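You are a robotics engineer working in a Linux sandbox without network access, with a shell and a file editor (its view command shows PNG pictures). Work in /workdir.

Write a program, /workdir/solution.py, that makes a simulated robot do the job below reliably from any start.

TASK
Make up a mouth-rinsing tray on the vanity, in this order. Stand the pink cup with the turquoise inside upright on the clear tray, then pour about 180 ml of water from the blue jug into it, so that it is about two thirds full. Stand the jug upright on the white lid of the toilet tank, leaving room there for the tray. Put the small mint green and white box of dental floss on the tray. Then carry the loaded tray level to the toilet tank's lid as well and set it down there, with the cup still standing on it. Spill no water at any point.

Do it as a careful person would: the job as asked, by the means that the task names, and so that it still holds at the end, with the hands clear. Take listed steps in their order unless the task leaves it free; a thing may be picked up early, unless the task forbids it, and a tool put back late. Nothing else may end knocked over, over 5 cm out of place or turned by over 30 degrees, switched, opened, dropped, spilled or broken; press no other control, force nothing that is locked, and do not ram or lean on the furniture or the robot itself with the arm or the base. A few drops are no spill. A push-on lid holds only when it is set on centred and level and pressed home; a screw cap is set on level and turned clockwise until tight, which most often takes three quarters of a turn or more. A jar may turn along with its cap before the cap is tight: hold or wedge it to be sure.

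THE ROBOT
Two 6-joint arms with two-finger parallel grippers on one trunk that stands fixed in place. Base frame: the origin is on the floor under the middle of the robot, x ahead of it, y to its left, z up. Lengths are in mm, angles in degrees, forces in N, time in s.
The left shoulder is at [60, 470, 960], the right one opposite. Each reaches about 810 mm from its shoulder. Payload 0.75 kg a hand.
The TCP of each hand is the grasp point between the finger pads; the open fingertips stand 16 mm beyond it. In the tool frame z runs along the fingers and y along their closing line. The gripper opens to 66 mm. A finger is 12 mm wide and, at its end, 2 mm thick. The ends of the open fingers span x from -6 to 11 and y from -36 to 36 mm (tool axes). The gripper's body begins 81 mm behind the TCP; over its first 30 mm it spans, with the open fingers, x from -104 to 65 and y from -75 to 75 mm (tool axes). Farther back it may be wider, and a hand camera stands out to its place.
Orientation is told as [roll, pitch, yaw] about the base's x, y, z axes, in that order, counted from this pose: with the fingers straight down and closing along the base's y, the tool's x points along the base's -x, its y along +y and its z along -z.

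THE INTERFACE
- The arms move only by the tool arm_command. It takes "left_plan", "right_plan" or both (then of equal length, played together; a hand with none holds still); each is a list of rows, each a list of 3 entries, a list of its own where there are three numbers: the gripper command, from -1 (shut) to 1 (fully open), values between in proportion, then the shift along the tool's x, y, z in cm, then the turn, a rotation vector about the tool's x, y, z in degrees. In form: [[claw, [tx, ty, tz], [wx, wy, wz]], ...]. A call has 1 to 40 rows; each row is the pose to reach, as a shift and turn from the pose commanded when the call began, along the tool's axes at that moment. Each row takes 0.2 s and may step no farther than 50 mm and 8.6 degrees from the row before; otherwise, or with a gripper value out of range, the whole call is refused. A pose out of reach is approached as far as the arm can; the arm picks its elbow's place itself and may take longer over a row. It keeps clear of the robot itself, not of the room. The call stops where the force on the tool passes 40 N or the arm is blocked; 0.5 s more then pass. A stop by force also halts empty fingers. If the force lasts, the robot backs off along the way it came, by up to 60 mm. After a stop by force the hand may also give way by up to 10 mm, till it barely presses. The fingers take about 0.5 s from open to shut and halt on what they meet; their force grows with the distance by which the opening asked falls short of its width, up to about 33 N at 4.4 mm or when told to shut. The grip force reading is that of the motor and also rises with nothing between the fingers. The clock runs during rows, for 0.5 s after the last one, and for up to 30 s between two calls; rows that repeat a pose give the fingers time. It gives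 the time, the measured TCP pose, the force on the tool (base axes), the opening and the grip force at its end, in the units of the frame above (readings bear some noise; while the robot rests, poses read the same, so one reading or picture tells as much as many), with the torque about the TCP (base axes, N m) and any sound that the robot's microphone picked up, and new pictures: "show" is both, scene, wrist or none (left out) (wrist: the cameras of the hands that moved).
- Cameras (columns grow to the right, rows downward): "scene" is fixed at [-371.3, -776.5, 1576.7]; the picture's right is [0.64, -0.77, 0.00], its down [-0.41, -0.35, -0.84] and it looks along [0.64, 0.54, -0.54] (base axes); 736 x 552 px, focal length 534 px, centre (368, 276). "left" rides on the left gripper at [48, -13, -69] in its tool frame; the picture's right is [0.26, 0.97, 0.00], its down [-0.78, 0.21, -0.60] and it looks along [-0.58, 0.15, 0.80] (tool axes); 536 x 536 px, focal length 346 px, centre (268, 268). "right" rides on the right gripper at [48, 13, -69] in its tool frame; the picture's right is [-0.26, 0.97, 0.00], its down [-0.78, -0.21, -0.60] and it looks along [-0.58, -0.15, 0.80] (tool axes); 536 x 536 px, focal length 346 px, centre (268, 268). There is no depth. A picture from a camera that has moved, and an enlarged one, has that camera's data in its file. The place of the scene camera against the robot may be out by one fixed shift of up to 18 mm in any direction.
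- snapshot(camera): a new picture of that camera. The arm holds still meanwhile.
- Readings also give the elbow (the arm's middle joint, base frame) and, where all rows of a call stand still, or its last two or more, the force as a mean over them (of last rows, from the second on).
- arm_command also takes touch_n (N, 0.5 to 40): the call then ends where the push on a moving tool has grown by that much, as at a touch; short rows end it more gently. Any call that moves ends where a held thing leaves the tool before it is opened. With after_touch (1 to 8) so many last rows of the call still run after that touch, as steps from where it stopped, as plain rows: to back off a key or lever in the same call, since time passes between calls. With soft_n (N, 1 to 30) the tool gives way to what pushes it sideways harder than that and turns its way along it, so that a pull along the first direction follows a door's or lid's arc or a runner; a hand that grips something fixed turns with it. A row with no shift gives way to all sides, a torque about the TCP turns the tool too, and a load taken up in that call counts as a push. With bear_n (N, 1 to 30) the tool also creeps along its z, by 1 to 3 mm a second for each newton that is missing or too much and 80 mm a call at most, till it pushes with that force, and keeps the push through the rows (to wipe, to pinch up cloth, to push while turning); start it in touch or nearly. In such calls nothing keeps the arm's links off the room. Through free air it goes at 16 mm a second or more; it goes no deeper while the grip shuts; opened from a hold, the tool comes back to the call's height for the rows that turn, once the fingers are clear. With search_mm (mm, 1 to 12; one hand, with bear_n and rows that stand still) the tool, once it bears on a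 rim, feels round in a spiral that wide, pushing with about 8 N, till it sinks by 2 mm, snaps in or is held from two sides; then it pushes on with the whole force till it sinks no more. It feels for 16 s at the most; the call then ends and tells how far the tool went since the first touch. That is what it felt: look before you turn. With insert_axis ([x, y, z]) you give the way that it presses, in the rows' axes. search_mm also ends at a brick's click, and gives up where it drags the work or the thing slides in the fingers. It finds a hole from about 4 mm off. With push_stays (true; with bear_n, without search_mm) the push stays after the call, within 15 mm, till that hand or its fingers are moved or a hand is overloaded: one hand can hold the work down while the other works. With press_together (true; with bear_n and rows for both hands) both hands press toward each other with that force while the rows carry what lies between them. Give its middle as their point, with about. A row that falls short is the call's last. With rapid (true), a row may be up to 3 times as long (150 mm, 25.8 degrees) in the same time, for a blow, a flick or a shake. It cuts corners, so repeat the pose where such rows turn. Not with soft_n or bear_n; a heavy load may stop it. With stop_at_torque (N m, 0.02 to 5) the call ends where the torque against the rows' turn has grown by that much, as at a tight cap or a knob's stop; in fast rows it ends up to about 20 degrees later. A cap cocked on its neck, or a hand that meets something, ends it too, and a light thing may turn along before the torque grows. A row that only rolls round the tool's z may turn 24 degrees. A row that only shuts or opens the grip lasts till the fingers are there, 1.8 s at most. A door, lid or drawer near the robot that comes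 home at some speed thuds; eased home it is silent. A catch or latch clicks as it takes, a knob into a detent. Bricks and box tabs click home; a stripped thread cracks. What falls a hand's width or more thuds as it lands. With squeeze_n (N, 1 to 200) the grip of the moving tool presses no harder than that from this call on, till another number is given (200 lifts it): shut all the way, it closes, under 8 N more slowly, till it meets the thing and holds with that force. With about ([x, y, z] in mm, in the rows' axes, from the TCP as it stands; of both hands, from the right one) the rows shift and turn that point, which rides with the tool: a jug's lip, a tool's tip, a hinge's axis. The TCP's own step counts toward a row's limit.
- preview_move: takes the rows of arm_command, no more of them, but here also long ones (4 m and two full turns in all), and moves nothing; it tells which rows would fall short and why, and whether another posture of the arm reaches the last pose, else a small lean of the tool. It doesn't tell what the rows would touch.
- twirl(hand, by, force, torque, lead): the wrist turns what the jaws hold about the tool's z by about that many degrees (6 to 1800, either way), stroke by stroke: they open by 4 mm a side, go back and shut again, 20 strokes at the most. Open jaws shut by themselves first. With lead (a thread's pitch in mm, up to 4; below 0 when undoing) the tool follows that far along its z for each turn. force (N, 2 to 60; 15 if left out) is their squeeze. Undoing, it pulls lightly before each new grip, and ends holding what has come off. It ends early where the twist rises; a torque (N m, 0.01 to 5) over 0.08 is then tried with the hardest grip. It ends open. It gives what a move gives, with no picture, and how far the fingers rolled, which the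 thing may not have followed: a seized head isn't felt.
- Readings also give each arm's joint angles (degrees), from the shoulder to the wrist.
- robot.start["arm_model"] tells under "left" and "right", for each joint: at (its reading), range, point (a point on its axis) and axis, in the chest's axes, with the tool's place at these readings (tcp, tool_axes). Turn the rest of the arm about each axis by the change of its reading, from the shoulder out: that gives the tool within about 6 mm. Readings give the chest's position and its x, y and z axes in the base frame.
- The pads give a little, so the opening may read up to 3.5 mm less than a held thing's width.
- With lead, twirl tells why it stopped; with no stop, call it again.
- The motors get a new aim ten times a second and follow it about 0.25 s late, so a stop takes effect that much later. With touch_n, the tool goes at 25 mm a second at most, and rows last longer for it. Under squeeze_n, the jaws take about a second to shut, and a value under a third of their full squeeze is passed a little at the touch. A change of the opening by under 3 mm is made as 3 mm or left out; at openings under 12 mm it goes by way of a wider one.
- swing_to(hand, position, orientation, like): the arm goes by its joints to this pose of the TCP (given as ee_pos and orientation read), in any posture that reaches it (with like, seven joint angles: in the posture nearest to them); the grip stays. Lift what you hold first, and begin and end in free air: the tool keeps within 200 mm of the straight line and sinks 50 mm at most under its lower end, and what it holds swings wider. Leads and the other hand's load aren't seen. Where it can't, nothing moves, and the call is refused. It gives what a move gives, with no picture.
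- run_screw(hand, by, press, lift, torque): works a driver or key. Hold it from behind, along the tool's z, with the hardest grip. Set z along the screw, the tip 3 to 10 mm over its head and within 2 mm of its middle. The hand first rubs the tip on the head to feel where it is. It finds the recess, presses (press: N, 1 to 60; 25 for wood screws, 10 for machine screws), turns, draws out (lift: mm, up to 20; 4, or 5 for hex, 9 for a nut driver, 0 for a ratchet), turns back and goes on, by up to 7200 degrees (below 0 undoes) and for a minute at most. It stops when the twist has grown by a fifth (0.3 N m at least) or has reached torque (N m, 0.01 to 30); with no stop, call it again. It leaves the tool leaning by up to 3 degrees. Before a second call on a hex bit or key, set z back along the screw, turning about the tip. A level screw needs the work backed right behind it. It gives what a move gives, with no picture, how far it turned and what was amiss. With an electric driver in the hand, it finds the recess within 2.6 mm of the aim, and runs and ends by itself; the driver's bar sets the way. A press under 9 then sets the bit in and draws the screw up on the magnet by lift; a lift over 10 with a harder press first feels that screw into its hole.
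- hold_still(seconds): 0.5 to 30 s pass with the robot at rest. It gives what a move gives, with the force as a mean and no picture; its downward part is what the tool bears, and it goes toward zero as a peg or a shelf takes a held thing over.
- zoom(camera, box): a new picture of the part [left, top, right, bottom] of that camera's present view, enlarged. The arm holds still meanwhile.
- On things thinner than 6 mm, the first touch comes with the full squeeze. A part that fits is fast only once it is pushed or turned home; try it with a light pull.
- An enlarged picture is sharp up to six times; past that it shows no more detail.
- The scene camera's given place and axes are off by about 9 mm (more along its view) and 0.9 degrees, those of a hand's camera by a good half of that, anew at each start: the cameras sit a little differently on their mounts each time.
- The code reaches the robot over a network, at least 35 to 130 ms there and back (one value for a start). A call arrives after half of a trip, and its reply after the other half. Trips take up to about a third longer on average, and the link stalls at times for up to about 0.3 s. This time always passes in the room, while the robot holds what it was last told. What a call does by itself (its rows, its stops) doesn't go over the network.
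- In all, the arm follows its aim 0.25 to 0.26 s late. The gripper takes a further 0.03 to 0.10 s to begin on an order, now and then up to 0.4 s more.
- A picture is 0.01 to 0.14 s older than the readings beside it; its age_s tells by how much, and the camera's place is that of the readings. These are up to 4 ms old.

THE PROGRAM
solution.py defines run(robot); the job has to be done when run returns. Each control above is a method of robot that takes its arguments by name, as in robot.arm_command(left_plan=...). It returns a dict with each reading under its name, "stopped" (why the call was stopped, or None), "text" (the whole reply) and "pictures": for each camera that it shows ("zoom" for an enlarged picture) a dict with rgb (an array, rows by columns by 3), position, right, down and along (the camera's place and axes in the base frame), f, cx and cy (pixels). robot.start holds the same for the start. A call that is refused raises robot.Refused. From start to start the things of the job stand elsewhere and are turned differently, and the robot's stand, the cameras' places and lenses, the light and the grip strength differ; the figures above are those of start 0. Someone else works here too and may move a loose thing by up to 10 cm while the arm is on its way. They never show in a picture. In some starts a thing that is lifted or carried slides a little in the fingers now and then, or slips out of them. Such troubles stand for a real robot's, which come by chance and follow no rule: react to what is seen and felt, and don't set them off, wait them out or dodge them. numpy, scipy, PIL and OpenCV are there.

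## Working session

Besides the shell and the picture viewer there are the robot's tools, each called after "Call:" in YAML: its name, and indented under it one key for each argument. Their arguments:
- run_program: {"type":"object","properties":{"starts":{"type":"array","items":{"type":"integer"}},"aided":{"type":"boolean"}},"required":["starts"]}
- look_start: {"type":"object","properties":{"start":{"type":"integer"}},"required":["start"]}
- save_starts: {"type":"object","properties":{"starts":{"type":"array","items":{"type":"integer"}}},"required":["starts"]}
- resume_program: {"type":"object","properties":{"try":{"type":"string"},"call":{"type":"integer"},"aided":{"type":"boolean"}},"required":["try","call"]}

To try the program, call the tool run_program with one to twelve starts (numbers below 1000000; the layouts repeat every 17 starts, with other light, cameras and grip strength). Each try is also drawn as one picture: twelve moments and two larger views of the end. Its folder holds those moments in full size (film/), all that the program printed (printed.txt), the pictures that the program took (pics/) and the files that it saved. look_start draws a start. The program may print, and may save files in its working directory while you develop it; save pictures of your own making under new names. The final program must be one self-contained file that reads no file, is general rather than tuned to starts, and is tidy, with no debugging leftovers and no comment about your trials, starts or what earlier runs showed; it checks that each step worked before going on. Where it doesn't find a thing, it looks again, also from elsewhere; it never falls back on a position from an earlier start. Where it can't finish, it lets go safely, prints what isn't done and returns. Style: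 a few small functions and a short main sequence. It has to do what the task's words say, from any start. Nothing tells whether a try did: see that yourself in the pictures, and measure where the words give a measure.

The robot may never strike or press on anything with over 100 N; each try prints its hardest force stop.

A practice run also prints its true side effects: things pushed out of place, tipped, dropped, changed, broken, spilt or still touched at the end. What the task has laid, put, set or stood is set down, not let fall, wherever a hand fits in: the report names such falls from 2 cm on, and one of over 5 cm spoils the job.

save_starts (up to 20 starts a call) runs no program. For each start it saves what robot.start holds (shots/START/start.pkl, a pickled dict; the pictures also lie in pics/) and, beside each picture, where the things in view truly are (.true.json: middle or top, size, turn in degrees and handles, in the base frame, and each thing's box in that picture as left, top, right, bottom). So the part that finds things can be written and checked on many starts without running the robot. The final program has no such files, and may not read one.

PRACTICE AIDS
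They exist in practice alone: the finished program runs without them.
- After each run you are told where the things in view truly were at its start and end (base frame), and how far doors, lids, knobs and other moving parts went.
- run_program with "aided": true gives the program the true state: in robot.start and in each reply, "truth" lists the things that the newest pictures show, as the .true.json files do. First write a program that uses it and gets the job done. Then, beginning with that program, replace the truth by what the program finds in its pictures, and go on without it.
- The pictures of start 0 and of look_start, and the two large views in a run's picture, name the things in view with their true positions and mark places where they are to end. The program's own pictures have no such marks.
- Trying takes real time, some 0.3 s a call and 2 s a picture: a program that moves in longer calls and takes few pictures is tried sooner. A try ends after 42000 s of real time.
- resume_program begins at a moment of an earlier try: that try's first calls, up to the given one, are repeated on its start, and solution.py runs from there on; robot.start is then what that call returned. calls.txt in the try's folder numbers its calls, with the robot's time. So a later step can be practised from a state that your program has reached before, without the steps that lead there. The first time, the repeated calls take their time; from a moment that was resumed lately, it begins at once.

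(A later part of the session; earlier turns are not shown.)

```bash
cd /workdir && cat src/c_sight.py src/d_find.py
```

```text
# ---------------------------------------------------------------- the things

VANITY_TOP = 780.0          # the room's frame is tied to the top of the vanity
VANITY = frame([400, 130, VANITY_TOP])      # about its middle
AROUND = np.array([heading(a) for a in np.arange(0, 360, 5.0)])


def ring(radius, height):
    return radius * AROUND + height * Z


class Vessel:
    """A round, tapering vessel with a rim. Its frame has its origin under the middle of its foot."""

    def __init__(self, name, foot, top, rim, height, bevel, hues, inside):
        self.name, self.foot, self.top, self.rim, self.height, self.hues = name, foot, top, rim, height, hues
        self.inside = inside            # inner radius at the bottom and at the top, and the bottom's height
        self.parts = [np.vstack([ring(foot - bevel, 0), ring(foot, bevel), ring(top, height - 4)]),
                      np.vstack([ring(rim, height - 3), ring(rim, height)])]
        self.points = np.vstack([ring(foot + (rim - foot) * t, height * t)[::4] for t in np.linspace(0, 1, 4)])
        self.flare = np.degrees(np.arctan2(top - foot, height - 4))


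CUP = Vessel("cup", 26.8, 37.3, 38.3, 90, 0.1, [(175, 203), (325, 360)], (25.0, 35.8, 3))
JUG = Vessel("jug", 44.7, 55.6, 59.3, 125, 2.3, [(197, 228)], (42.5, 53.5, 3))
VESSELS = {"cup": CUP, "jug": JUG}


# ---------------------------------------------------------------- seeing

LOOSE = (20, 20, 15, 6, 6, 0.01)            # how far a fit may shift and turn a thing
STANDING = (20, 20, 2, 0.1, 0.1, 0.01)


class View:
    """A picture with its camera's pose and the joint angles that it was taken at."""

    def __init__(self, picture, camera, joints=None):
        self.camera, self.joints, self.focal = camera, joints, picture["f"]
        self.centre = np.array([picture["cx"], picture["cy"]]) - 0.5
        rgb = picture["rgb"].astype(np.float32)
        pale = rgb[(np.ptp(rgb, axis=2) < 0.2 * rgb.max(2)) & (rgb.max(2) > 110)]
        white = np.median(pale, axis=0) if len(pale) > 2000 else np.ones(3, np.float32)
        self.rgb = rgb * (white.mean() / white)
        self.hsv = cv2.cvtColor(cv2.GaussianBlur(self.rgb, (0, 0), 0.7), cv2.COLOR_RGB2HSV)
        self.dark = (self.hsv[..., 2] < 60) & (self.hsv[..., 2] * self.hsv[..., 1] < 16)

    def project(self, points):
        local = apply(inverse(self.camera), points)
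        return self.centre + self.focal * local[..., :2] / np.maximum(local[..., 2:], 1)

    def onto(self, pixels, height):
        """Where the pixels' rays meet a level plane."""
        rays = np.c_[(pixels - self.centre) / self.focal, np.ones(len(pixels))] @ self.camera[:3, :3].T
        return self.camera[:3, 3] + rays * (height - self.camera[2, 3]) / rays[:, 2:]

    def coloured(self, hues):
        hue, saturation, value = np.moveaxis(self.hsv, 2, 0)
        return np.any([(hue >= a) & (hue <= b) for a, b in hues], axis=0) & (saturation > 0.27) & (value > 30)

    def evidence(self, hues):
        """Per pixel: 1 where it has one of the hues, -1 where it has not, 0 where it is too dark to tell."""
        return np.where(self.coloured(hues), 1.0, np.where(self.dark, 0.0, -1.0))


def sample(image, pixels, outside=0.0, order=1):
    return map_coordinates(image, [pixels[..., 1], pixels[..., 0]], order=order, cval=outside, output=float)


def outline(view, parts):
    """Points on the silhouette of a union of convex parts, and their outward normals in the picture."""
    hulls, found = [], []
    for corners in parts:
        pixels = view.project(corners)
        order = cv2.convexHull(pixels.astype(np.float32), returnPoints=False)[:, 0]
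        order = np.r_[order, order[0]]
        sides = np.diff(pixels[order], axis=0)
        lengths = np.linalg.norm(sides, axis=1) + 1e-9
        hulls.append((corners[order], pixels[order[:-1]], sides[:, ::-1] * [1, -1] / lengths[:, None], lengths))
    for corners, _, normals, lengths in hulls:
        ends = np.r_[0, np.cumsum(lengths)]
        marks = np.linspace(0, ends[-1], int(np.clip(ends[-1] / 4, 24, 300)), endpoint=False)
        points = np.stack([np.interp(marks, ends, c) for c in corners.T], axis=1)
        pixels, free = view.project(points), np.ones(len(marks), bool)
        for other, starts, others_normals, _ in hulls:
            if other is not corners:
                free &= ((pixels[:, None] - starts) * others_normals).sum(2).max(1) > 1
        found.append((points[free], normals[np.searchsorted(ends, marks, "right") - 1][free]))
    return np.vstack([f[0] for f in found]), np.vstack([f[1] for f in found])


def edges(view, paint, pixels, normals, reach):
    """Where the paint ends along each normal. Returns the offsets, which were found, which could be seen."""
    offsets = np.arange(-reach - 2, reach + 2.1, 0.5)
    probes = pixels[:, None] + normals[:, None] * offsets[:, None]
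    fall = -2 * gaussian_filter1d(sample(paint, probes), 1.6, axis=1, order=1)
    rows, best = np.arange(len(pixels)), np.clip(fall.argmax(1), 1, len(offsets) - 2)
    before, peak, after = (fall[rows, best + k] for k in (-1, 0, 1))
    at = offsets[best] + 0.25 * (before - after) / np.minimum(before - 2 * peak + after, -1e-6)
    hidden = sample(view.dark, probes, outside=1, order=0) > 0
    seen = ~(hidden & ((abs(offsets) <= 2) | (abs(offsets - at[:, None]) <= 2.5))).any(1)
    return at, seen & (peak > 5) & (abs(at) < reach), seen


def fit_outline(view, paint, parts, pose, slack, reaches=(14, 10, 6, 4, 3, 3)):
    """Fit a pose to a silhouette. slack: how far it may shift and turn along its own axes.

    Returns the pose, the information matrix of those six freedoms and the share of the outline that fits.
    """
    start, prior, moved = pose, np.diag(1 / np.square(slack)), np.zeros(6)
    for reach in reaches:
        points, normals = outline(view, [apply(pose, part) for part in parts])
        pixels = view.project(points)
        at, found, seen = edges(view, paint, pixels, normals, reach)
        local = apply(inverse(pose), points)
        nudges = [frame(0.01 * d[:3], turn(0.01 * d[3:])) for d in np.eye(6)]
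        slopes = np.stack([((view.project(apply(pose @ n, local)) - pixels) * normals).sum(1) for n in nudges], 1) * 100
        step = np.zeros(6)
        for _ in range(6):
            weights = found / (1 + ((at - slopes @ step) / (reach / 5)) ** 2) / (reach / 3) ** 2
            information = slopes.T @ (slopes * weights[:, None]) + prior
            step = np.linalg.solve(information, slopes.T @ (weights * at) - prior @ moved)
        moved += step
        pose = start @ frame(moved[:3], turn(moved[3:]))
    fitting = found & (abs(at - slopes @ step) < 1)
    return pose, information, fitting.sum() / max(seen.sum(), np.clip(0.35 * len(seen), 20, 50))


def vessel_paint(view, vessel):
    red, green, blue = np.moveaxis(view.rgb, 2, 0)
    return np.maximum(blue - red, 0) if vessel is JUG else abs(green - red)


def best_place(view, evidence, parts, places):
    """The one of the places where the shape has its colour just inside its silhouette and not outside."""
    best, best_score = None, 0.15
    mouth = parts[-1][::9] * [0.8, 0.8, 1]
    for cell in np.unique(places // 100, axis=0):
        near = places[(places // 100 == cell).all(1)]
        near = near[sample(evidence, view.project(near[:, None] + mouth), order=0).mean(1) > 0]
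        if len(near) == 0 or apply(inverse(view.camera), near.mean(0) + mouth.mean(0))[2] < 90:
            continue
        points, normals = outline(view, [part + near.mean(0) for part in parts])
        pixels = view.project(points[::3] + (near - near.mean(0))[:, None])
        inner, outer = (sample(evidence, pixels + k * normals[::3], order=0) for k in (-5, 5))
        scores = np.minimum(inner, -outer).mean(1) + 0.2 * inner.mean(1)
        if scores.max() > best_score:
            best, best_score = near[scores.argmax()], scores.max()
    return best


def sight_vessel(view, vessel, near=VANITY, span=370, slack=LOOSE):
    """The pose and information matrix of a vessel that stands within span of the pose near, or None."""
    steps = np.arange(-span, span + 1, min(5, span / 10))
    places = near[:3, 3] + np.array([[x, y, 0] for x in steps for y in steps])
    for place in (best_place(view, view.evidence(vessel.hues), vessel.parts, places), near[:3, 3]):
        if place is not None:
            pose, information, share = fit_outline(view, vessel_paint(view, vessel), vessel.parts, frame(place), slack)
            if share > 0.6:
                return pose, information
    return None


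# ---------------------------------------------------------------- calibration

FINGER_CORNERS = np.array([[7.5, -33.7, 17.2], [7.5, 33.7, 17.2]])    # of the open fingers, in the tool's frame


def finger_corners(arm, views):
    """The pixels of the two fingers' corners, from what stays dark in all views."""
    dark = (np.max([v.rgb.max(2) for v in views], axis=0) < 110).astype(np.uint8)
    labels = cv2.connectedComponents(dark)[1]
    ways = [(0.3, -0.95), (-0.68, -0.73)] if arm.side == "right" else [(0.68, -0.73), (-0.3, -0.95)]
    corners = []
    for border, way in zip((labels[240:400, 0], labels[240:400, -1]), ways):
        rows, columns = np.nonzero(labels == np.bincount(border[border > 0], minlength=1).argmax())
        pixels = np.c_[columns, rows]
        corners.append(pixels[(pixels @ way).argmax()])
    return np.array(corners, float)


def calibrate(arms, views):
    """Fit the arms' errors to their views of the standing cup and jug. Returns the typical misfit."""
    sightings = []
    for (k, arm), (j, vessel) in itertools.product(enumerate(arms), enumerate((CUP, JUG))):
        for view in views[arm.side]:
            if found := sight_vessel(view, vessel):
                spread = np.linalg.inv(found[1])[:5, :5] + np.diag([0.3, 0.3, 0.3, 0.1, 0.1]) ** 2
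                sightings.append((k, j, view.joints, inverse(view.camera) @ found[0], found[0][:2, 3],
                                  np.linalg.cholesky(np.linalg.inv(spread)).T))
    if any(sum(s[:2] == key for s in sightings) < 2 for key in itertools.product((0, 1), (0, 1))):
        return np.inf
    corners = [finger_corners(arm, views[arm.side]) for arm in arms]
    lens = views["left"][0]

    def misfits(values):
        places, errors = values[:4].reshape(2, 2), values[4:].reshape(2, -1)
        rows = []
        for k, j, joints, seen, _, weight in sightings:
            back = inverse(arms[k].pose_at(joints, errors[k]) @ arms[k].lens(errors[k]) @ seen)
            rows.append(weight @ np.r_[apply(back, [*places[j], VANITY_TOP]), np.degrees([-back[1, 2], back[0, 2]])])
        for arm, error, pixels in zip(arms, errors, corners):
            local = apply(inverse(arm.lens(error)), FINGER_CORNERS)
            rows += [(lens.centre + lens.focal * local[:, :2] / local[:, 2:] - pixels).ravel() / 1.5, error / ERROR_SIZE]
        return np.concatenate(rows)

    places = [np.median([s[4] for s in sightings if s[1] == j], axis=0) for j in (0, 1)]
    values = np.concatenate(places + [arm.errors for arm in arms])
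    for loss in ("soft_l1", "cauchy"):
        values = least_squares(misfits, values, loss=loss, f_scale=2.5, max_nfev=30).x
    for arm, errors in zip(arms, values[4:].reshape(2, -1)):
        arm.errors = errors
        for view in views[arm.side]:
            view.camera = arm.pose_at(view.joints) @ arm.lens()
    return np.percentile(np.linalg.norm(misfits(values)[:5 * len(sightings)].reshape(-1, 5), axis=1), 85)
# ---------------------------------------------------------------- telling where things stand

TRAY_SIZE, TRAY_FLOOR = np.array([200.0, 105, 28]), 4.0
TANK_SIZE, TANK_TOP = np.array([222.0, 520]), 720.0
FLOSS_SIZE = np.array([42.0, 18, 48])
MINT = [(140, 174)]
HANDLE = np.array([[r, 0, 117] for r in range(66, 90, 4)] + [[87, 0, z] for z in range(45, 117, 6)], float)


def slab(length, width, corner, low, high):
    """Corner points of a box whose upright edges are rounded."""
    flat = corner * AROUND[1::3] + np.sign(AROUND[1::3]) * [length / 2 - corner, width / 2 - corner, 0]
    return np.vstack([flat + low * Z, flat + high * Z])


FLOSS_LID = np.vstack([slab(31 + 2 * out, 7 + 2 * out, out, 41.3 - up, 42.7 + up)
                       for out, up in 5.25 * AROUND[0:19:6, :2]])


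def grid(length, width, height):
    return np.array([[x * length, y * width, height] for x in np.linspace(-0.5, 0.5, 7) for y in np.linspace(-0.5, 0.5, 7)])


def from_above(view, image, middle, span, scale):
    """An image laid out on the level plane through middle, scale mm to the cell, x across and y down."""
    steps = scale * np.arange(-round(span / scale), round(span / scale) + 1)
    points = middle + steps[None, :, None] * X + steps[:, None, None] * Y
    return sample(image, view.project(points)).astype(np.float32)


def find_rectangle(views, layer, middle, span, size, yaws, scale):
    """The level rectangle within span of middle that most stands out from what is around it, on all four sides.

    layer: gives an image of a view in which it stands out, and the part to go by. Returns a pose and a score.
    """
    reach = span + np.hypot(*size) / 2 + 8 * scale
    layers = [[from_above(view, a, middle, reach, scale) for a in layer(view)] for view in views]
    count, best = len(layers[0][0]), (-np.inf,)
    half = np.round(np.asarray(size) / 2 / scale).astype(int)
    within = np.hypot(*(np.mgrid[:count, :count] - count // 2)) * scale <= span
    for yaw in yaws:
        spin, sides = cv2.getRotationMatrix2D((count // 2, count // 2), yaw, 1), np.zeros((4, count, count), np.float32)
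        for pair in layers:
            image, usable = (cv2.warpAffine(a, spin, (count, count)) for a in pair)
            usable = cv2.erode(usable, np.ones((7, 7)))
            for k in range(4):
                smooth = cv2.GaussianBlur(np.rot90(image, k).copy(), (0, 0), 4, sigmaY=1.2)
                step = np.roll(smooth, -2, 0) - np.roll(smooth, 2, 0)
                side = cv2.blur(np.rot90(usable, k) * step / np.hypot(step, 1), (int(half[k % 2] * 0.8) * 2 + 1, 1))
                sides[k] += np.rot90(np.roll(side, half[1 - k % 2], 0), -k)
        total = within * np.sqrt(np.maximum(sides / len(layers), 0) + 0.01).mean(0) ** 2
        row, column = np.unravel_index(total.argmax(), total.shape)
        if total[row, column] > best[0]:
            offset = (np.array([column, row, count // 2]) - count // 2) * scale
            best = total[row, column], frame(middle, turn(yaw * Z)) @ frame(offset)
    return best[1], best[0]


def tint_layer(view):
    """How greenish the pale parts of a view are: the clear tray shows by its tint."""
    tint = np.log(view.rgb[..., 1].clip(20) / view.rgb[..., 0].clip(20)).clip(-0.1, 0.1)
    return tint / 0.015, (view.hsv[..., 2] > 100) & (view.hsv[..., 1] < 0.25)


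def bright_layer(view):
    fingers = cv2.morphologyEx(view.dark.astype(np.uint8), cv2.MORPH_OPEN, np.ones((9, 9)))
    return np.log(view.hsv[..., 2].clip(20)) / 0.1, 1 - fingers


def sight_tray(views, near, span):
    rim, yaws = raised(near, TRAY_SIZE[2]), np.arange(-90, 90, 2.0)
    for reach, scale in ((span, 2.0), (6, 0.8)):
        rim, score = find_rectangle(views, tint_layer, rim[:3, 3], reach, TRAY_SIZE[:2], yaws, scale)
        yaws = bearing(rim[:, 0]) + np.arange(-2, 2.1, 0.4)
        print('tray score', score)
    return raised(rim, -TRAY_SIZE[2]) if score > 0.1 else None


def sight_tank(views, near, span):
    edge, score = find_rectangle(views, bright_layer, near[:3, 3] - 5 * Z, span, TANK_SIZE, range(-10, 11), 2.5)
    print('tank score', score)
    return raised(edge, 5) if score > 0.35 else None


def sight_floss(view, near, span):
    """The pose of the foot of the standing floss box, by its mint green lid, or None."""
    paint = np.maximum(view.rgb[..., 1] - view.rgb[..., 0], 0)
    count, labels, stats, _ = cv2.connectedComponentsWithStats(view.coloured(MINT).astype(np.uint8))
    for label in sorted(range(1, count), key=lambda k: -stats[k, cv2.CC_STAT_AREA])[:8]:
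        points = view.onto(np.argwhere(labels == label)[:, ::-1], near[2, 3] + FLOSS_SIZE[2] - 4)[:, :2]
        if len(points) < 80 or np.linalg.norm(points.mean(0) - near[:2, 3]) > span + 10:
            continue
        spread, ways = np.linalg.eigh(np.cov(points.T))
        if 8 ** 2 < spread[1] < 18 ** 2:
            guess = frame([*points.mean(0), near[2, 3]], turn(bearing(ways[:, 1]) * Z))
            pose, _, share = fit_outline(view, paint, [FLOSS_LID], guess, (8, 8, 2, 0.1, 0.1, 20), (8, 6, 4, 3, 3))
            if share > 0.7:
                return pose
    return None


def handle_bearing(views, jug):
    """Which way the standing jug's handle points."""
    bearings = np.arange(-180, 180, 2.0)
    points = np.array([HANDLE @ turn(b * Z).T for b in bearings]) + jug[:3, 3]
    votes = 0
    for view in views:
        evidence = view.evidence(JUG.hues)
        body = view.project(apply(jug, np.vstack(JUG.parts))).astype(np.int32)
        cv2.fillConvexPoly(evidence, cv2.convexHull(body), 0)
        votes += sample(evidence, view.project(points)).mean(1)
    return bearings[gaussian_filter1d(votes, 1, mode="wrap").argmax()]


def sight(name, views, near, span):
    """The pose of a thing that stands within span of the pose near, or None."""
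    if name in ("tray", "tank"):
        return (sight_tray if name == "tray" else sight_tank)(views, near, span)
    if name == "floss":
        poses = [pose for view in views if (pose := sight_floss(view, near, span)) is not None]
    else:
        poses = [found[0] for view in views if (found := sight_vessel(view, VESSELS[name], near, span, STANDING))]
    if not poses:
        return None
    place = frame([*np.median(poses, axis=0)[:2, 3], near[2, 3]])
    yaw = bearing(near[:, 0])
    if name == "floss":
        yaw += wrapped(bearing(poses[-1][:, 0]) - yaw, 180)
    elif name == "jug" and len(views) > 1:
        yaw = handle_bearing(views, place)
    return place @ spun(yaw)


# ---------------------------------------------------------------- measuring water

def bore(vessel, height):
    bottom, top, floor = vessel.inside
    return np.interp(height, (floor, vessel.height), (bottom, top))


def volume(vessel, level):
    """The water (ml) in an upright vessel that is filled to a level."""
    heights = np.linspace(vessel.inside[2], level, 100)
    return np.pi * np.mean(bore(vessel, heights) ** 2) * np.ptp(heights) / 1000


def capacity(angle):
    """The water (ml) that the jug keeps when it is tipped by an angle."""
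    heights = np.linspace(JUG.inside[2], JUG.height, 100)
    radii = bore(JUG, heights)
    chord = np.clip((radii[-1] - (JUG.height - heights) / np.tan(np.radians(angle))) / radii, -1, 1)
    return np.mean(radii ** 2 * (np.arccos(chord) - chord * np.sqrt(1 - chord ** 2))) * np.ptp(heights) / 1000


def brim_angle(water):
    """How far the jug is tipped when this much water just reaches its lip."""
    return brentq(lambda angle: capacity(angle) - np.clip(water, 1, 850), 1, 89)


def water_line(view, vessel, pose):
    """The height at which the far inner wall of a vessel turns grey, or None if it shows no such line."""
    heights = np.arange(vessel.height - 6, 20, -0.25)
    wall = bore(vessel, heights)[:, None, None] * AROUND + heights[:, None, None] * Z
    eye = apply(inverse(pose), view.camera[:3, 3])
    mouth = wall + (eye - wall) * (vessel.height - wall[..., 2:]) / (eye[2] - wall[..., 2:])
    open_to_view = np.linalg.norm(mouth[..., :2], axis=2) < vessel.inside[1] - 3
    grey = (view.rgb[..., 0] + 3) / (view.rgb.max(2) + 10)
    steps = 10 * gaussian_filter1d(sample(grey, view.project(apply(pose, wall))), 4, axis=0, order=1)
    scores = (steps.clip(-0.15, 0.15) * open_to_view).sum(1) / np.maximum(open_to_view.sum(1), 14)
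    print('level', vessel.name, heights[scores.argmax()], scores.max().round(3), np.sort(scores[abs(heights - heights[scores.argmax()]) > 4])[-1].round(3))
    return heights[scores.argmax()] if scores.max() > 0.06 else None


def water_in(views, vessel, near):
    """The water (ml) in a standing vessel, or None."""
    lines = [water_line(view, vessel, found[0]) for view in views if (found := sight_vessel(view, vessel, near, 20))]
    lines = [height for height in lines if height is not None]
    return volume(vessel, np.median(lines)) if lines else None
```

```bash
cd /workdir && cat src/e_plan.py src/f_grip.py
```

```text
# ---------------------------------------------------------------- keeping clear

SHAPES = {      # upright prisms in each thing's own frame: middle, height, half length and width, rounding
    "stand": [((-200, 0), 835, (378, 640), 0), ((60, 470), 1000, (0, 0), 75), ((60, -470), 1000, (0, 0), 75)],
    "tank": [((0, 0), 0, (111, 260), 0),                # the tank's lid and, as seen from there,
             ((-170, 820), 60, (300, 480), 0)],         # the vanity,
    "room": [((150, 820), 180, (203, 480), 0),          # the basket and the taps,
             ((165, 820), 310, (203, 480), 0),          # the bottles,
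             ((-140, 1200), 310, (310, 110), 0),        # the caddy,
             ((320, 0), 3000, (200, 2000), 0),          # the wall,
             ((0, -500), 3000, (700, 215), 0)],         # and the shower curtain
    "cup": [((0, 0), 30, (0, 0), 31), ((0, 0), 90, (0, 0), 38.3)],
    "jug": [((0, 0), 125, (0, 0), 59)],
    "handle": [((77, 0), 125, (20, 9), 0)],
    "floss": [((0, 0), 48, (21, 9), 0)],
    "tray": [((0, s * 50), 28, (100, 3), 0) for s in (-1, 1)] + [((s * 97, 0), 28, (3, 52), 0) for s in (-1, 1)],
}
TWINS = {"jug": "handle", "tank": "room"}       # shapes that share a pose


def finger_points(opening, depths=range(0, 76, 15)):
    return np.array([[2.5 + a * (5.5 + 0.33 * d), b * (opening / 2 + out), 17 - d] for d in depths
                     for a in (-1, 0, 1) for b in (-1, 1) for out in (0.08 * d, 2 + 0.33 * d)])


FINGERS_SHUT = finger_points(0)
HAND_BODY = np.array([*itertools.product((-35, 0, 35), range(-75, 76, 25), (-81, -110)),
                      *itertools.product((-104, -70), (-28, 0, 28), (-81, -140)),
                      *itertools.product((40, 65), (-22, 0, 22), (-62, -85)),
                      *itertools.product((-40, 40), (-40, 40), (-160, -230))], float)


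def hand_points(pose, opening=OPEN):
    return apply(pose, np.vstack([FINGERS_SHUT + np.sign(FINGERS_SHUT) * Y * opening / 2, HAND_BODY]))


def arm_points(arm, pose):
    q = arm.joints_for(pose)
    elbow = arm.shoulder + turn(arm.sign * q[0] * Z) @ turn(q[1] * Y) @ [60, 0, 300]
    forearm = np.linspace(apply(pose, [0, 0, -200]), elbow, 6)
    return np.vstack([hand_points(pose), *(forearm + 40 * way for way in (X, Y, Z, -X, -Y, -Z))])


class Room:
    """The two arms, and the poses of the things that they must keep clear of."""

    def __init__(self, robot):
        self.left, self.right = Arm(robot, "left"), Arm(robot, "right")
        self.at = {"stand": frame()}
        self.note("tank", frame([690, -480, TANK_TOP]))     # a rough place to keep clear of and to look at
        self.reserved = np.zeros((0, 3))        # points that the other arm and its load are yet to pass
        self.water = {"cup": 0.0}               # ml, or None while it is not known
        self.calibrated = False
        self.unseen = ["tank", "tray", "floss"]

    def note(self, name, pose):
        self.at[name] = self.at[TWINS.get(name, name)] = pose

    def other(self, arm):
        return self.right if arm is self.left else self.left

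    def clearance(self, points, ignore=()):
        gaps = []
        for name in self.at.keys() - set(ignore):
            local = apply(inverse(self.at[name]), points)
            for middle, height, half, radius in SHAPES[name]:
                beyond = abs(local[:, :2] - middle) - half
                sideways = np.hypot(*np.maximum(beyond, 0).T) + np.minimum(beyond.max(1), 0) - radius
                gaps.append(np.maximum(sideways, local[:, 2] - height).min())
        return min(gaps)

    def others_points(self, arm):
        """Points of the other arm and its load."""
        other = self.other(arm)
        load = [apply(other.goal_pose() @ inverse(other.hold.grip), other.hold.load.points)] if other.hold else []
        return np.vstack([arm_points(other, other.goal_pose()), self.reserved, *load])

    def space(self, arm, pose):
        """How far the empty hand at this pose is from everything, the other arm included."""
        between = cdist(arm_points(arm, pose), self.others_points(arm)).min()
        return min(self.clearance(hand_points(pose, arm.opening)), between - 30)


def joint_path(arm, start, end):
    """Joint angles on a straight line from start to end, in rows of a moderate pace."""
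    probe = [arm.forward(start + t * (end - start)) for t in np.linspace(0, 1, 12)]
    count = 12 * max(len(line(a, b, 4, 0.8)) for a, b in zip(probe, probe[1:]))
    return [start + (end - start) * (i + 1) / count for i in eased(count)]


def travel(arm, room, pose):
    """Take the empty hand to a pose through free air, by a higher way where the direct one is not clear."""
    here = arm.goal_pose()
    need = min(25, *(room.space(arm, p) - 2 for p in (here, pose)))
    home = np.array([arm.sign * bearing(pose[:3, 3] + here[:3, 3] - 2 * arm.shoulder), -12, 85, 0, 95, 0])
    exits, entries = ([[]] + [[arm.joints_for(p)] for p in (raised(end, 50), backed(end, 60), raised(end, 110))
                              if arm.leeway(p) > -2] for end in (here, pose))
    for middle, first, last in itertools.product(([], [home]), exits, entries):
        stops = [arm.goal, *first, *middle, *last, arm.joints_for(pose)]
        path = arm.in_turns([q for a, b in zip(stops, stops[1:]) for q in joint_path(arm, a, b)])
        if all(room.space(arm, arm.pose_at(q)) >= need for q in path):
            arm.sag, arm.drag = np.zeros(6), 0.0
            return arm.follow(path)
    raise Trouble(f"no clear way for the {arm.side} arm")


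def park(arm, room):
    """Take the hand out of the way, if it is empty."""
    pose = frame([300, -430 * arm.sign, 1080], DOWN)
    if not arm.hold and apart(pose, arm.goal_pose()) > 5:
        travel(arm, room, pose)


# ---------------------------------------------------------------- looking

LOOKS = {       # what to have in the picture, from how many places, at which elevations and distances
    "cup": (CUP.points, 2, (50, 62), (240,)),
    "jug": (np.vstack([JUG.points, ring(95, 100)[::4]]), 3, (45, 56), (300,)),
    "floss": (grid(110, 110, 40), 2, (60, 75), (230,)),
    "tray": (grid(230, 150, 28), 2, (70, 88), (240, 280)),
    "tank": (grid(260, 560, 0), 3, (55, 75), (420, 480)),
}
SEARCH = [frame([x, y, VANITY_TOP]) for x, y in ((335, -10), (300, 200), (530, 0), (300, 380), (450, 200))]


def in_sight(arm, pose, points, blockers):
    """The share of the points that the hand's camera has in its picture, behind neither a finger nor a blocker."""
    eye, local = arm.lens()[:3, 3], apply(inverse(pose), points)
    seen = apply(inverse(arm.lens()), local)
    share = (np.copysign(OPEN / 2, local[:, 1] - eye[1]) - eye[1]) / (local[:, 1] - eye[1] + 1e-9)
    passes = eye + share[:, None] * (local - eye)
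    hidden = (passes[:, 2] < 22) & (passes[:, 0] < 14 + 0.6 * (17 - passes[:, 2]))
    blockers, far = apply(inverse(pose), blockers) - eye, np.linalg.norm(local - eye, axis=1, keepdims=True)
    along = (local - eye) / far @ blockers.T
    hidden |= ((np.sum(blockers ** 2, axis=1) - along ** 2 < 14 ** 2) & (along > 0) & (along < far)).any(1)
    return np.mean((abs(seen[:, :2]).max(1) < 0.73 * seen[:, 2]) & ~hidden)


def outlooks(arm, room, target, bearings, elevations, distances):
    """Free poses within reach that have the target in the open part of the hand camera's picture."""
    lens = arm.lens()
    gaze = axes(lens[:3, :3] @ [0, -0.3, 1], X)
    rolls = np.array([spun(roll) @ frame(rotation=gaze.T) @ frame(-lens[:3, 3]) for roll in range(0, 360, 20)])
    for b, e, distance in itertools.product(bearings, elevations, distances):
        away = np.cos(np.radians(e)) * heading(b) + np.sin(np.radians(e)) * Z
        poses = frame(target + distance * away, axes(-away, heading(b + 90))) @ rolls
        q = abs(arm.joints_for(poses))
        for pose in poses[(arm.leeway(poses) > 5) & (q[:, 3] < 85) & (q[:, 5] < 135)]:
            if room.space(arm, pose) > 35:
                yield pose


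def survey(arm, room, points, count, elevations, distances, bearings=range(0, 360, 30)):
    """Pictures that show the points well, from postures that differ as much as can be."""
    poses = list(outlooks(arm, room, points.mean(0), bearings, elevations, distances))
    if not poses:
        return []
    other = room.other(arm)
    blockers = arm_points(other, other.goal_pose())
    shares = np.array([in_sight(arm, pose, points, blockers) for pose in poses])
    poses = np.array(poses)[shares >= shares.max() - 0.05 * count]
    postures = arm.joints_for(poses)
    chosen, weighted = [abs(postures - arm.goal).max(1).argmin()], postures * [1, 1.5, 1, 1, 1.5, 0.4]
    while len(chosen) < count:
        chosen.append(cdist(weighted, weighted[chosen]).min(1).argmax())
    views = []
    while chosen:
        nearest = min(chosen, key=lambda i: abs(postures[i] - arm.goal).max())
        chosen.remove(nearest)
        travel(arm, room, poses[nearest])
        views.append(arm.look())
    return views


def find(arm, room, name):
    """Look for a thing where it was last seen, then elsewhere, and note its pose. Returns the views of it."""
    park(room.other(arm), room)
    points, count, elevations, distances = LOOKS[name]
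    places = [room.at[name]] * 2 + SEARCH if name in room.at else SEARCH[name == "floss":] + SEARCH[:1]
    for tries in range(len(places)):
        near = places.pop(0)
        views = survey(arm, room, apply(near, points), count + (tries > 0), elevations, distances)
        if views and (pose := sight(name, views, near, 170)) is not None:
            room.note(name, pose)
            if apart(pose, near) < 70:
                return views
            places.insert(0, pose)
    raise Trouble(f"the {name} is not to be seen")


def get_bearings(room):
    """Calibrate both arms on the cup and the jug, wherever these stand."""
    arms = room.left, room.right
    views = {arm.side: [arm.look()] for arm in arms}
    for _ in range(4):
        for vessel in (CUP, JUG):
            if found := [f for view in views["left"] + views["right"] if (f := sight_vessel(view, vessel))]:
                room.note(vessel.name, upright(found[-1][0], VANITY_TOP))
        points = np.vstack([apply(room.at[name], vessel.points) if name in room.at else apply(VANITY, grid(400, 500, 0))
                            for name, vessel in VESSELS.items()])
        for arm in arms:
            park(room.other(arm), room)
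            views[arm.side] = survey(arm, room, points, 6, (45, 60, 75, 88), (250, 330))
        misfit = calibrate(arms, views)
        print('misfit', misfit)
        if misfit < 5:
            break
    else:
        raise Trouble("the pictures of the cup and the jug do not agree")
    for name in ("cup", "jug", "floss"):
        if (pose := sight(name, views["left"] + views["right"], VANITY, 370)) is not None:
            room.note(name, pose)
    room.calibrated = True


def look_around(room):
    while room.unseen:
        find(room.left if room.unseen[0] == "floss" else room.right, room, room.unseen[0])
        room.unseen.pop(0)
# ---------------------------------------------------------------- gripping and carrying

STANDOFF = 70.0     # how far back from a grip the hand stops to look


def wall_grips(place, flare, pitches, depth):
    """Ways to pinch a wall that faces +x and leans out by flare, at a place that lies depth under its rim.

    The hand is pitched along the wall, with the middle of the fingers' touch at that place.
    """
    out, up = turn(flare * Y) @ X, turn(flare * Y) @ Z
    for pitch, flip in itertools.product(sorted({*pitches, *np.negative(pitches)}), (1, -1)):
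        down = -turn(pitch * out) @ up
        rotation = axes(down, flip * np.cross(out, down))
        middle = 2.5 * rotation[1, 0] + np.clip(17 * down[1], -4.5, 4.5) + 0.9 * depth * down[1] / down[2]
        yield frame(place - middle * Y, rotation)


def rim_grips(vessel, radius, depth, pitches, step):
    grips = list(wall_grips(np.array([radius, 0, vessel.height - depth]), vessel.flare, pitches, depth))
    return [spun(around) @ grip for around in range(0, 360, step) for grip in grips]


@dataclass
class Load:
    """How a thing is carried."""
    name: str
    grips: list             # the hand's possible poses in the thing's frame
    opening: float
    squeeze: float
    widths: tuple           # what the fingers' opening may read while they hold it
    points: np.ndarray
    along: tuple = ()       # what goes with it


@dataclass
class Hold:
    """A load in a hand."""
    load: Load
    grip: np.ndarray        # the hand's pose in the load's frame
    origin: np.ndarray      # where the load was taken from
    parts: dict             # the poses, in the load's frame, of all that is carried


CUP_LOAD = Load("cup", rim_grips(CUP, 35, 6, (0, 15, 30), 20), 26, 20, (0.8, 12), CUP.points)
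JUG_LOAD = Load("jug", rim_grips(JUG, 50, 14, range(25, 46, 5), 10), 32, 200, (1.5, 14),
                np.vstack([JUG.points, HANDLE[::3] + 8 * X]), ("handle",))
FLOSS_LOAD = Load("floss", [spun(90) @ grip for grip in wall_grips(32 * Z, 0, (0, 15, 30, 45), 0)],
                  40, 15, (12, 24), slab(*FLOSS_SIZE[:2], 4, 0, FLOSS_SIZE[2])[::2])
TRAY_LOAD = Load("tray", [spun(around) @ grip for around in (90, 270) for along in (-6, 0, 6)
                          for grip in wall_grips(np.array([50, along, 26]), 10, (10, 15, 25, 35), 0)],
                 18, 200, (-1, 8), grid(*TRAY_SIZE), ("cup", "floss"))


def comfort(arm, room, load, grip, route):
    """The least that is to spare with the load along a route: degrees of a joint, or mm from other things."""
    hands, carried = route @ grip, (load.name, *load.along)
    if abs(np.diff(arm.joints_for(hands), axis=0)).max() > 180:
        return -np.inf
    return min(arm.leeway(hands).min(),
               room.clearance(np.vstack([hand_points(pose, load.opening / 2) for pose in hands]), carried),
               room.clearance(np.vstack([apply(p, load.points) for p in route if tilt(p) < 5]), (*carried, "tank")))


def in_steps(poses):
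    return np.array([poses[0]] + [p for a, b in zip(poses, poses[1:]) for p in line(a, b, 25, 8)])


def open_grips(arm, room, load, start):
    """The grips that the hand can get to with the load standing at start."""
    poses = start @ np.array(load.grips)
    for k in np.flatnonzero(np.minimum(arm.leeway(poses), arm.leeway(backed(poses, STANDOFF))) > 0):
        points = [hand_points(backed(poses[k], by), opening) for by, opening in
                  ((0, load.opening), (25, load.opening), (STANDOFF, OPEN))]
        if room.clearance(np.vstack(points), [load.name]) > 2:
            yield load.grips[k]


def carried_pose(arm):
    return arm.goal_pose() @ inverse(arm.hold.grip)


def plan(arm, room, load, ways):
    """The most comfortable grip and route, or None. ways(start, grip) gives the routes to choose from."""
    def merit(spare, grip):
        return min(spare, 16) + 0.3 * tilt(grip) if spare > (-4 if arm.hold else 0) else -np.inf

    start = carried_pose(arm) if arm.hold else room.at[load.name]
    grips = [arm.hold.grip] if arm.hold else open_grips(arm, room, load, start)
    options = [(grip, np.array([start, *route])) for grip in grips for route in ways(start, grip)]
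    if not options:
        return None
    leeways = arm.leeway(np.vstack([route @ grip for grip, route in options])).reshape(len(options), -1).min(1)
    best, best_merit = None, -np.inf
    for leeway, (grip, route) in sorted(zip(leeways, options), key=lambda o: -merit(o[0], o[1][0]) - o[0] / 50):
        if merit(leeway, grip) > best_merit + 1 and merit(comfort(arm, room, load, grip, route), grip) > best_merit + 1:
            if (value := merit(comfort(arm, room, load, grip, in_steps(route)), grip)) > best_merit:
                best, best_merit = (grip, route), value
    return best


def route_for(arm, room, ways):
    if found := plan(arm, room, arm.hold.load, ways):
        return found[1]
    raise Trouble(f"no way to carry the {arm.hold.load.name}")


def ways_to(ends, rises=(45, 115)):
    """Routes that go up, across at one height above the vanity, and down to one of the ends."""
    return lambda start, grip: ([upright(start, VANITY_TOP + rise), upright(end, VANITY_TOP + rise), end]
                                for rise in rises for end in ends)


def holds(arm):
    return arm.hold.load.widths[0] < arm.width() < arm.hold.load.widths[1]


def carry(arm, *poses, step=15):
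    """Take the load along straight lines through the poses."""
    arm.move(*(np.array(poses) @ arm.hold.grip), step=step, swing=step / 5)
    arm.learn()
    if not holds(arm):
        raise Trouble(f"the {arm.hold.load.name} is not in the fingers")


def approach(arm, room, load, ways):
    """Bring the hand close to a thing that is still where it was seen. Returns the grip and the thing's pose."""
    park(room.other(arm), room)
    mark = "cup" if load.name == "tray" else load.name        # from close by the tray is told by the cup on it
    for _ in range(3):
        if not (found := plan(arm, room, load, ways)):
            raise Trouble(f"no way to take the {load.name}")
        grip, start = found[0], room.at[load.name]
        travel(arm, room, backed(start @ grip, STANDOFF))
        arm.learn()
        seen = sight(mark, [arm.look()], room.at[mark], 20)
        print('approach', load.name, 180 - tilt(grip), None if seen is None else (seen[:3, 3] - room.at[mark][:3, 3]).round(1))
        if seen is not None and apart(seen, room.at[mark]) < 12:
            return grip, seen @ inverse(room.at[mark]) @ start
        for name in {mark, load.name}:
            find(arm, room, name)
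    raise Trouble(f"the {load.name} is not where it was seen")


def take(arm, room, load, ways):
    """Grip a thing so that one of the ways is open to it, and lift it. Does nothing if it is held already."""
    if arm.hold:
        return
    grip, start = approach(arm, room, load, ways)
    arm.grip(load.opening)
    arm.move(backed(start @ grip, 25), step=12)
    arm.learn()
    arm.move(start @ grip, step=8)
    arm.settle()
    arm.grip(0, load.squeeze)
    print('width', arm.width())
    back = inverse(room.at[load.name])
    arm.hold = Hold(load, grip, start, {name: back @ room.at.pop(name) for name in (load.name, *load.along)})
    carry(arm, raised(start, 40), step=8)


def draw_back(arm, opening):
    arm.grip(opening)
    arm.move(backed(arm.goal_pose(), STANDOFF), step=12)
    arm.grip(OPEN)


def release(arm, room):
    """Open the fingers, draw them back and note where the load was left."""
    hold, arm.hold = arm.hold, None
    left_at = arm.pose() @ inverse(hold.grip)
    base = VANITY_TOP if left_at[2, 3] > VANITY_TOP - 30 else TANK_TOP
    for name, part in hold.parts.items():
        room.at[name] = upright(left_at, base) @ part
    draw_back(arm, hold.load.opening)


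def put(arm, room, route):
    """Carry the load along a route, lower it at the end until it stands, and let go."""
    carry(arm, *route[1:-1])
    for height in (30, 14):
        carry(arm, raised(route[-1], height), step=8)
    for depth in range(-6, 40, 4):
        arm.move(raised(route[-1], -depth) @ arm.hold.grip, step=6)
        print('lower', depth, arm.miss().round(1))
        if arm.miss()[2] > 7:
            arm.relax()
            return release(arm, room)
    raise Trouble(f"nothing to stand the {arm.hold.load.name} on")


def refit(arm, view, vessel):
    """Correct the grip by where a view shows a vessel that the arm carries. Tells whether it did."""
    hand, part, paint = arm.pose(), arm.hold.parts[vessel.name], vessel_paint(view, vessel)
    swings = [frame(rotation=turn(by * way)) for way in (X, Y) for by in (-6, 6)]
    fits = [fit_outline(view, paint, vessel.parts, hand @ swing @ inverse(arm.hold.grip) @ part, LOOSE)
            for swing in (frame(), *swings)]
    pose, _, share = max(fits, key=lambda fit: fit[2])
    print('refit', vessel.name, np.round([f[2] for f in fits], 2) * 100, 'tilt', round(tilt(pose), 1), 'was', round(tilt(hand @ inverse(arm.hold.grip) @ part), 1), (pose - hand @ inverse(arm.hold.grip) @ part)[:3, 3].round(1), 'w', arm.width())
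    if share < 0.55:
        return False
    believed = hand @ inverse(arm.hold.grip) @ part
    arm.hold.grip = part @ inverse(frame(pose[:3, 3], axes(pose[:3, 2], believed[:3, 0]))) @ hand
    return True
```

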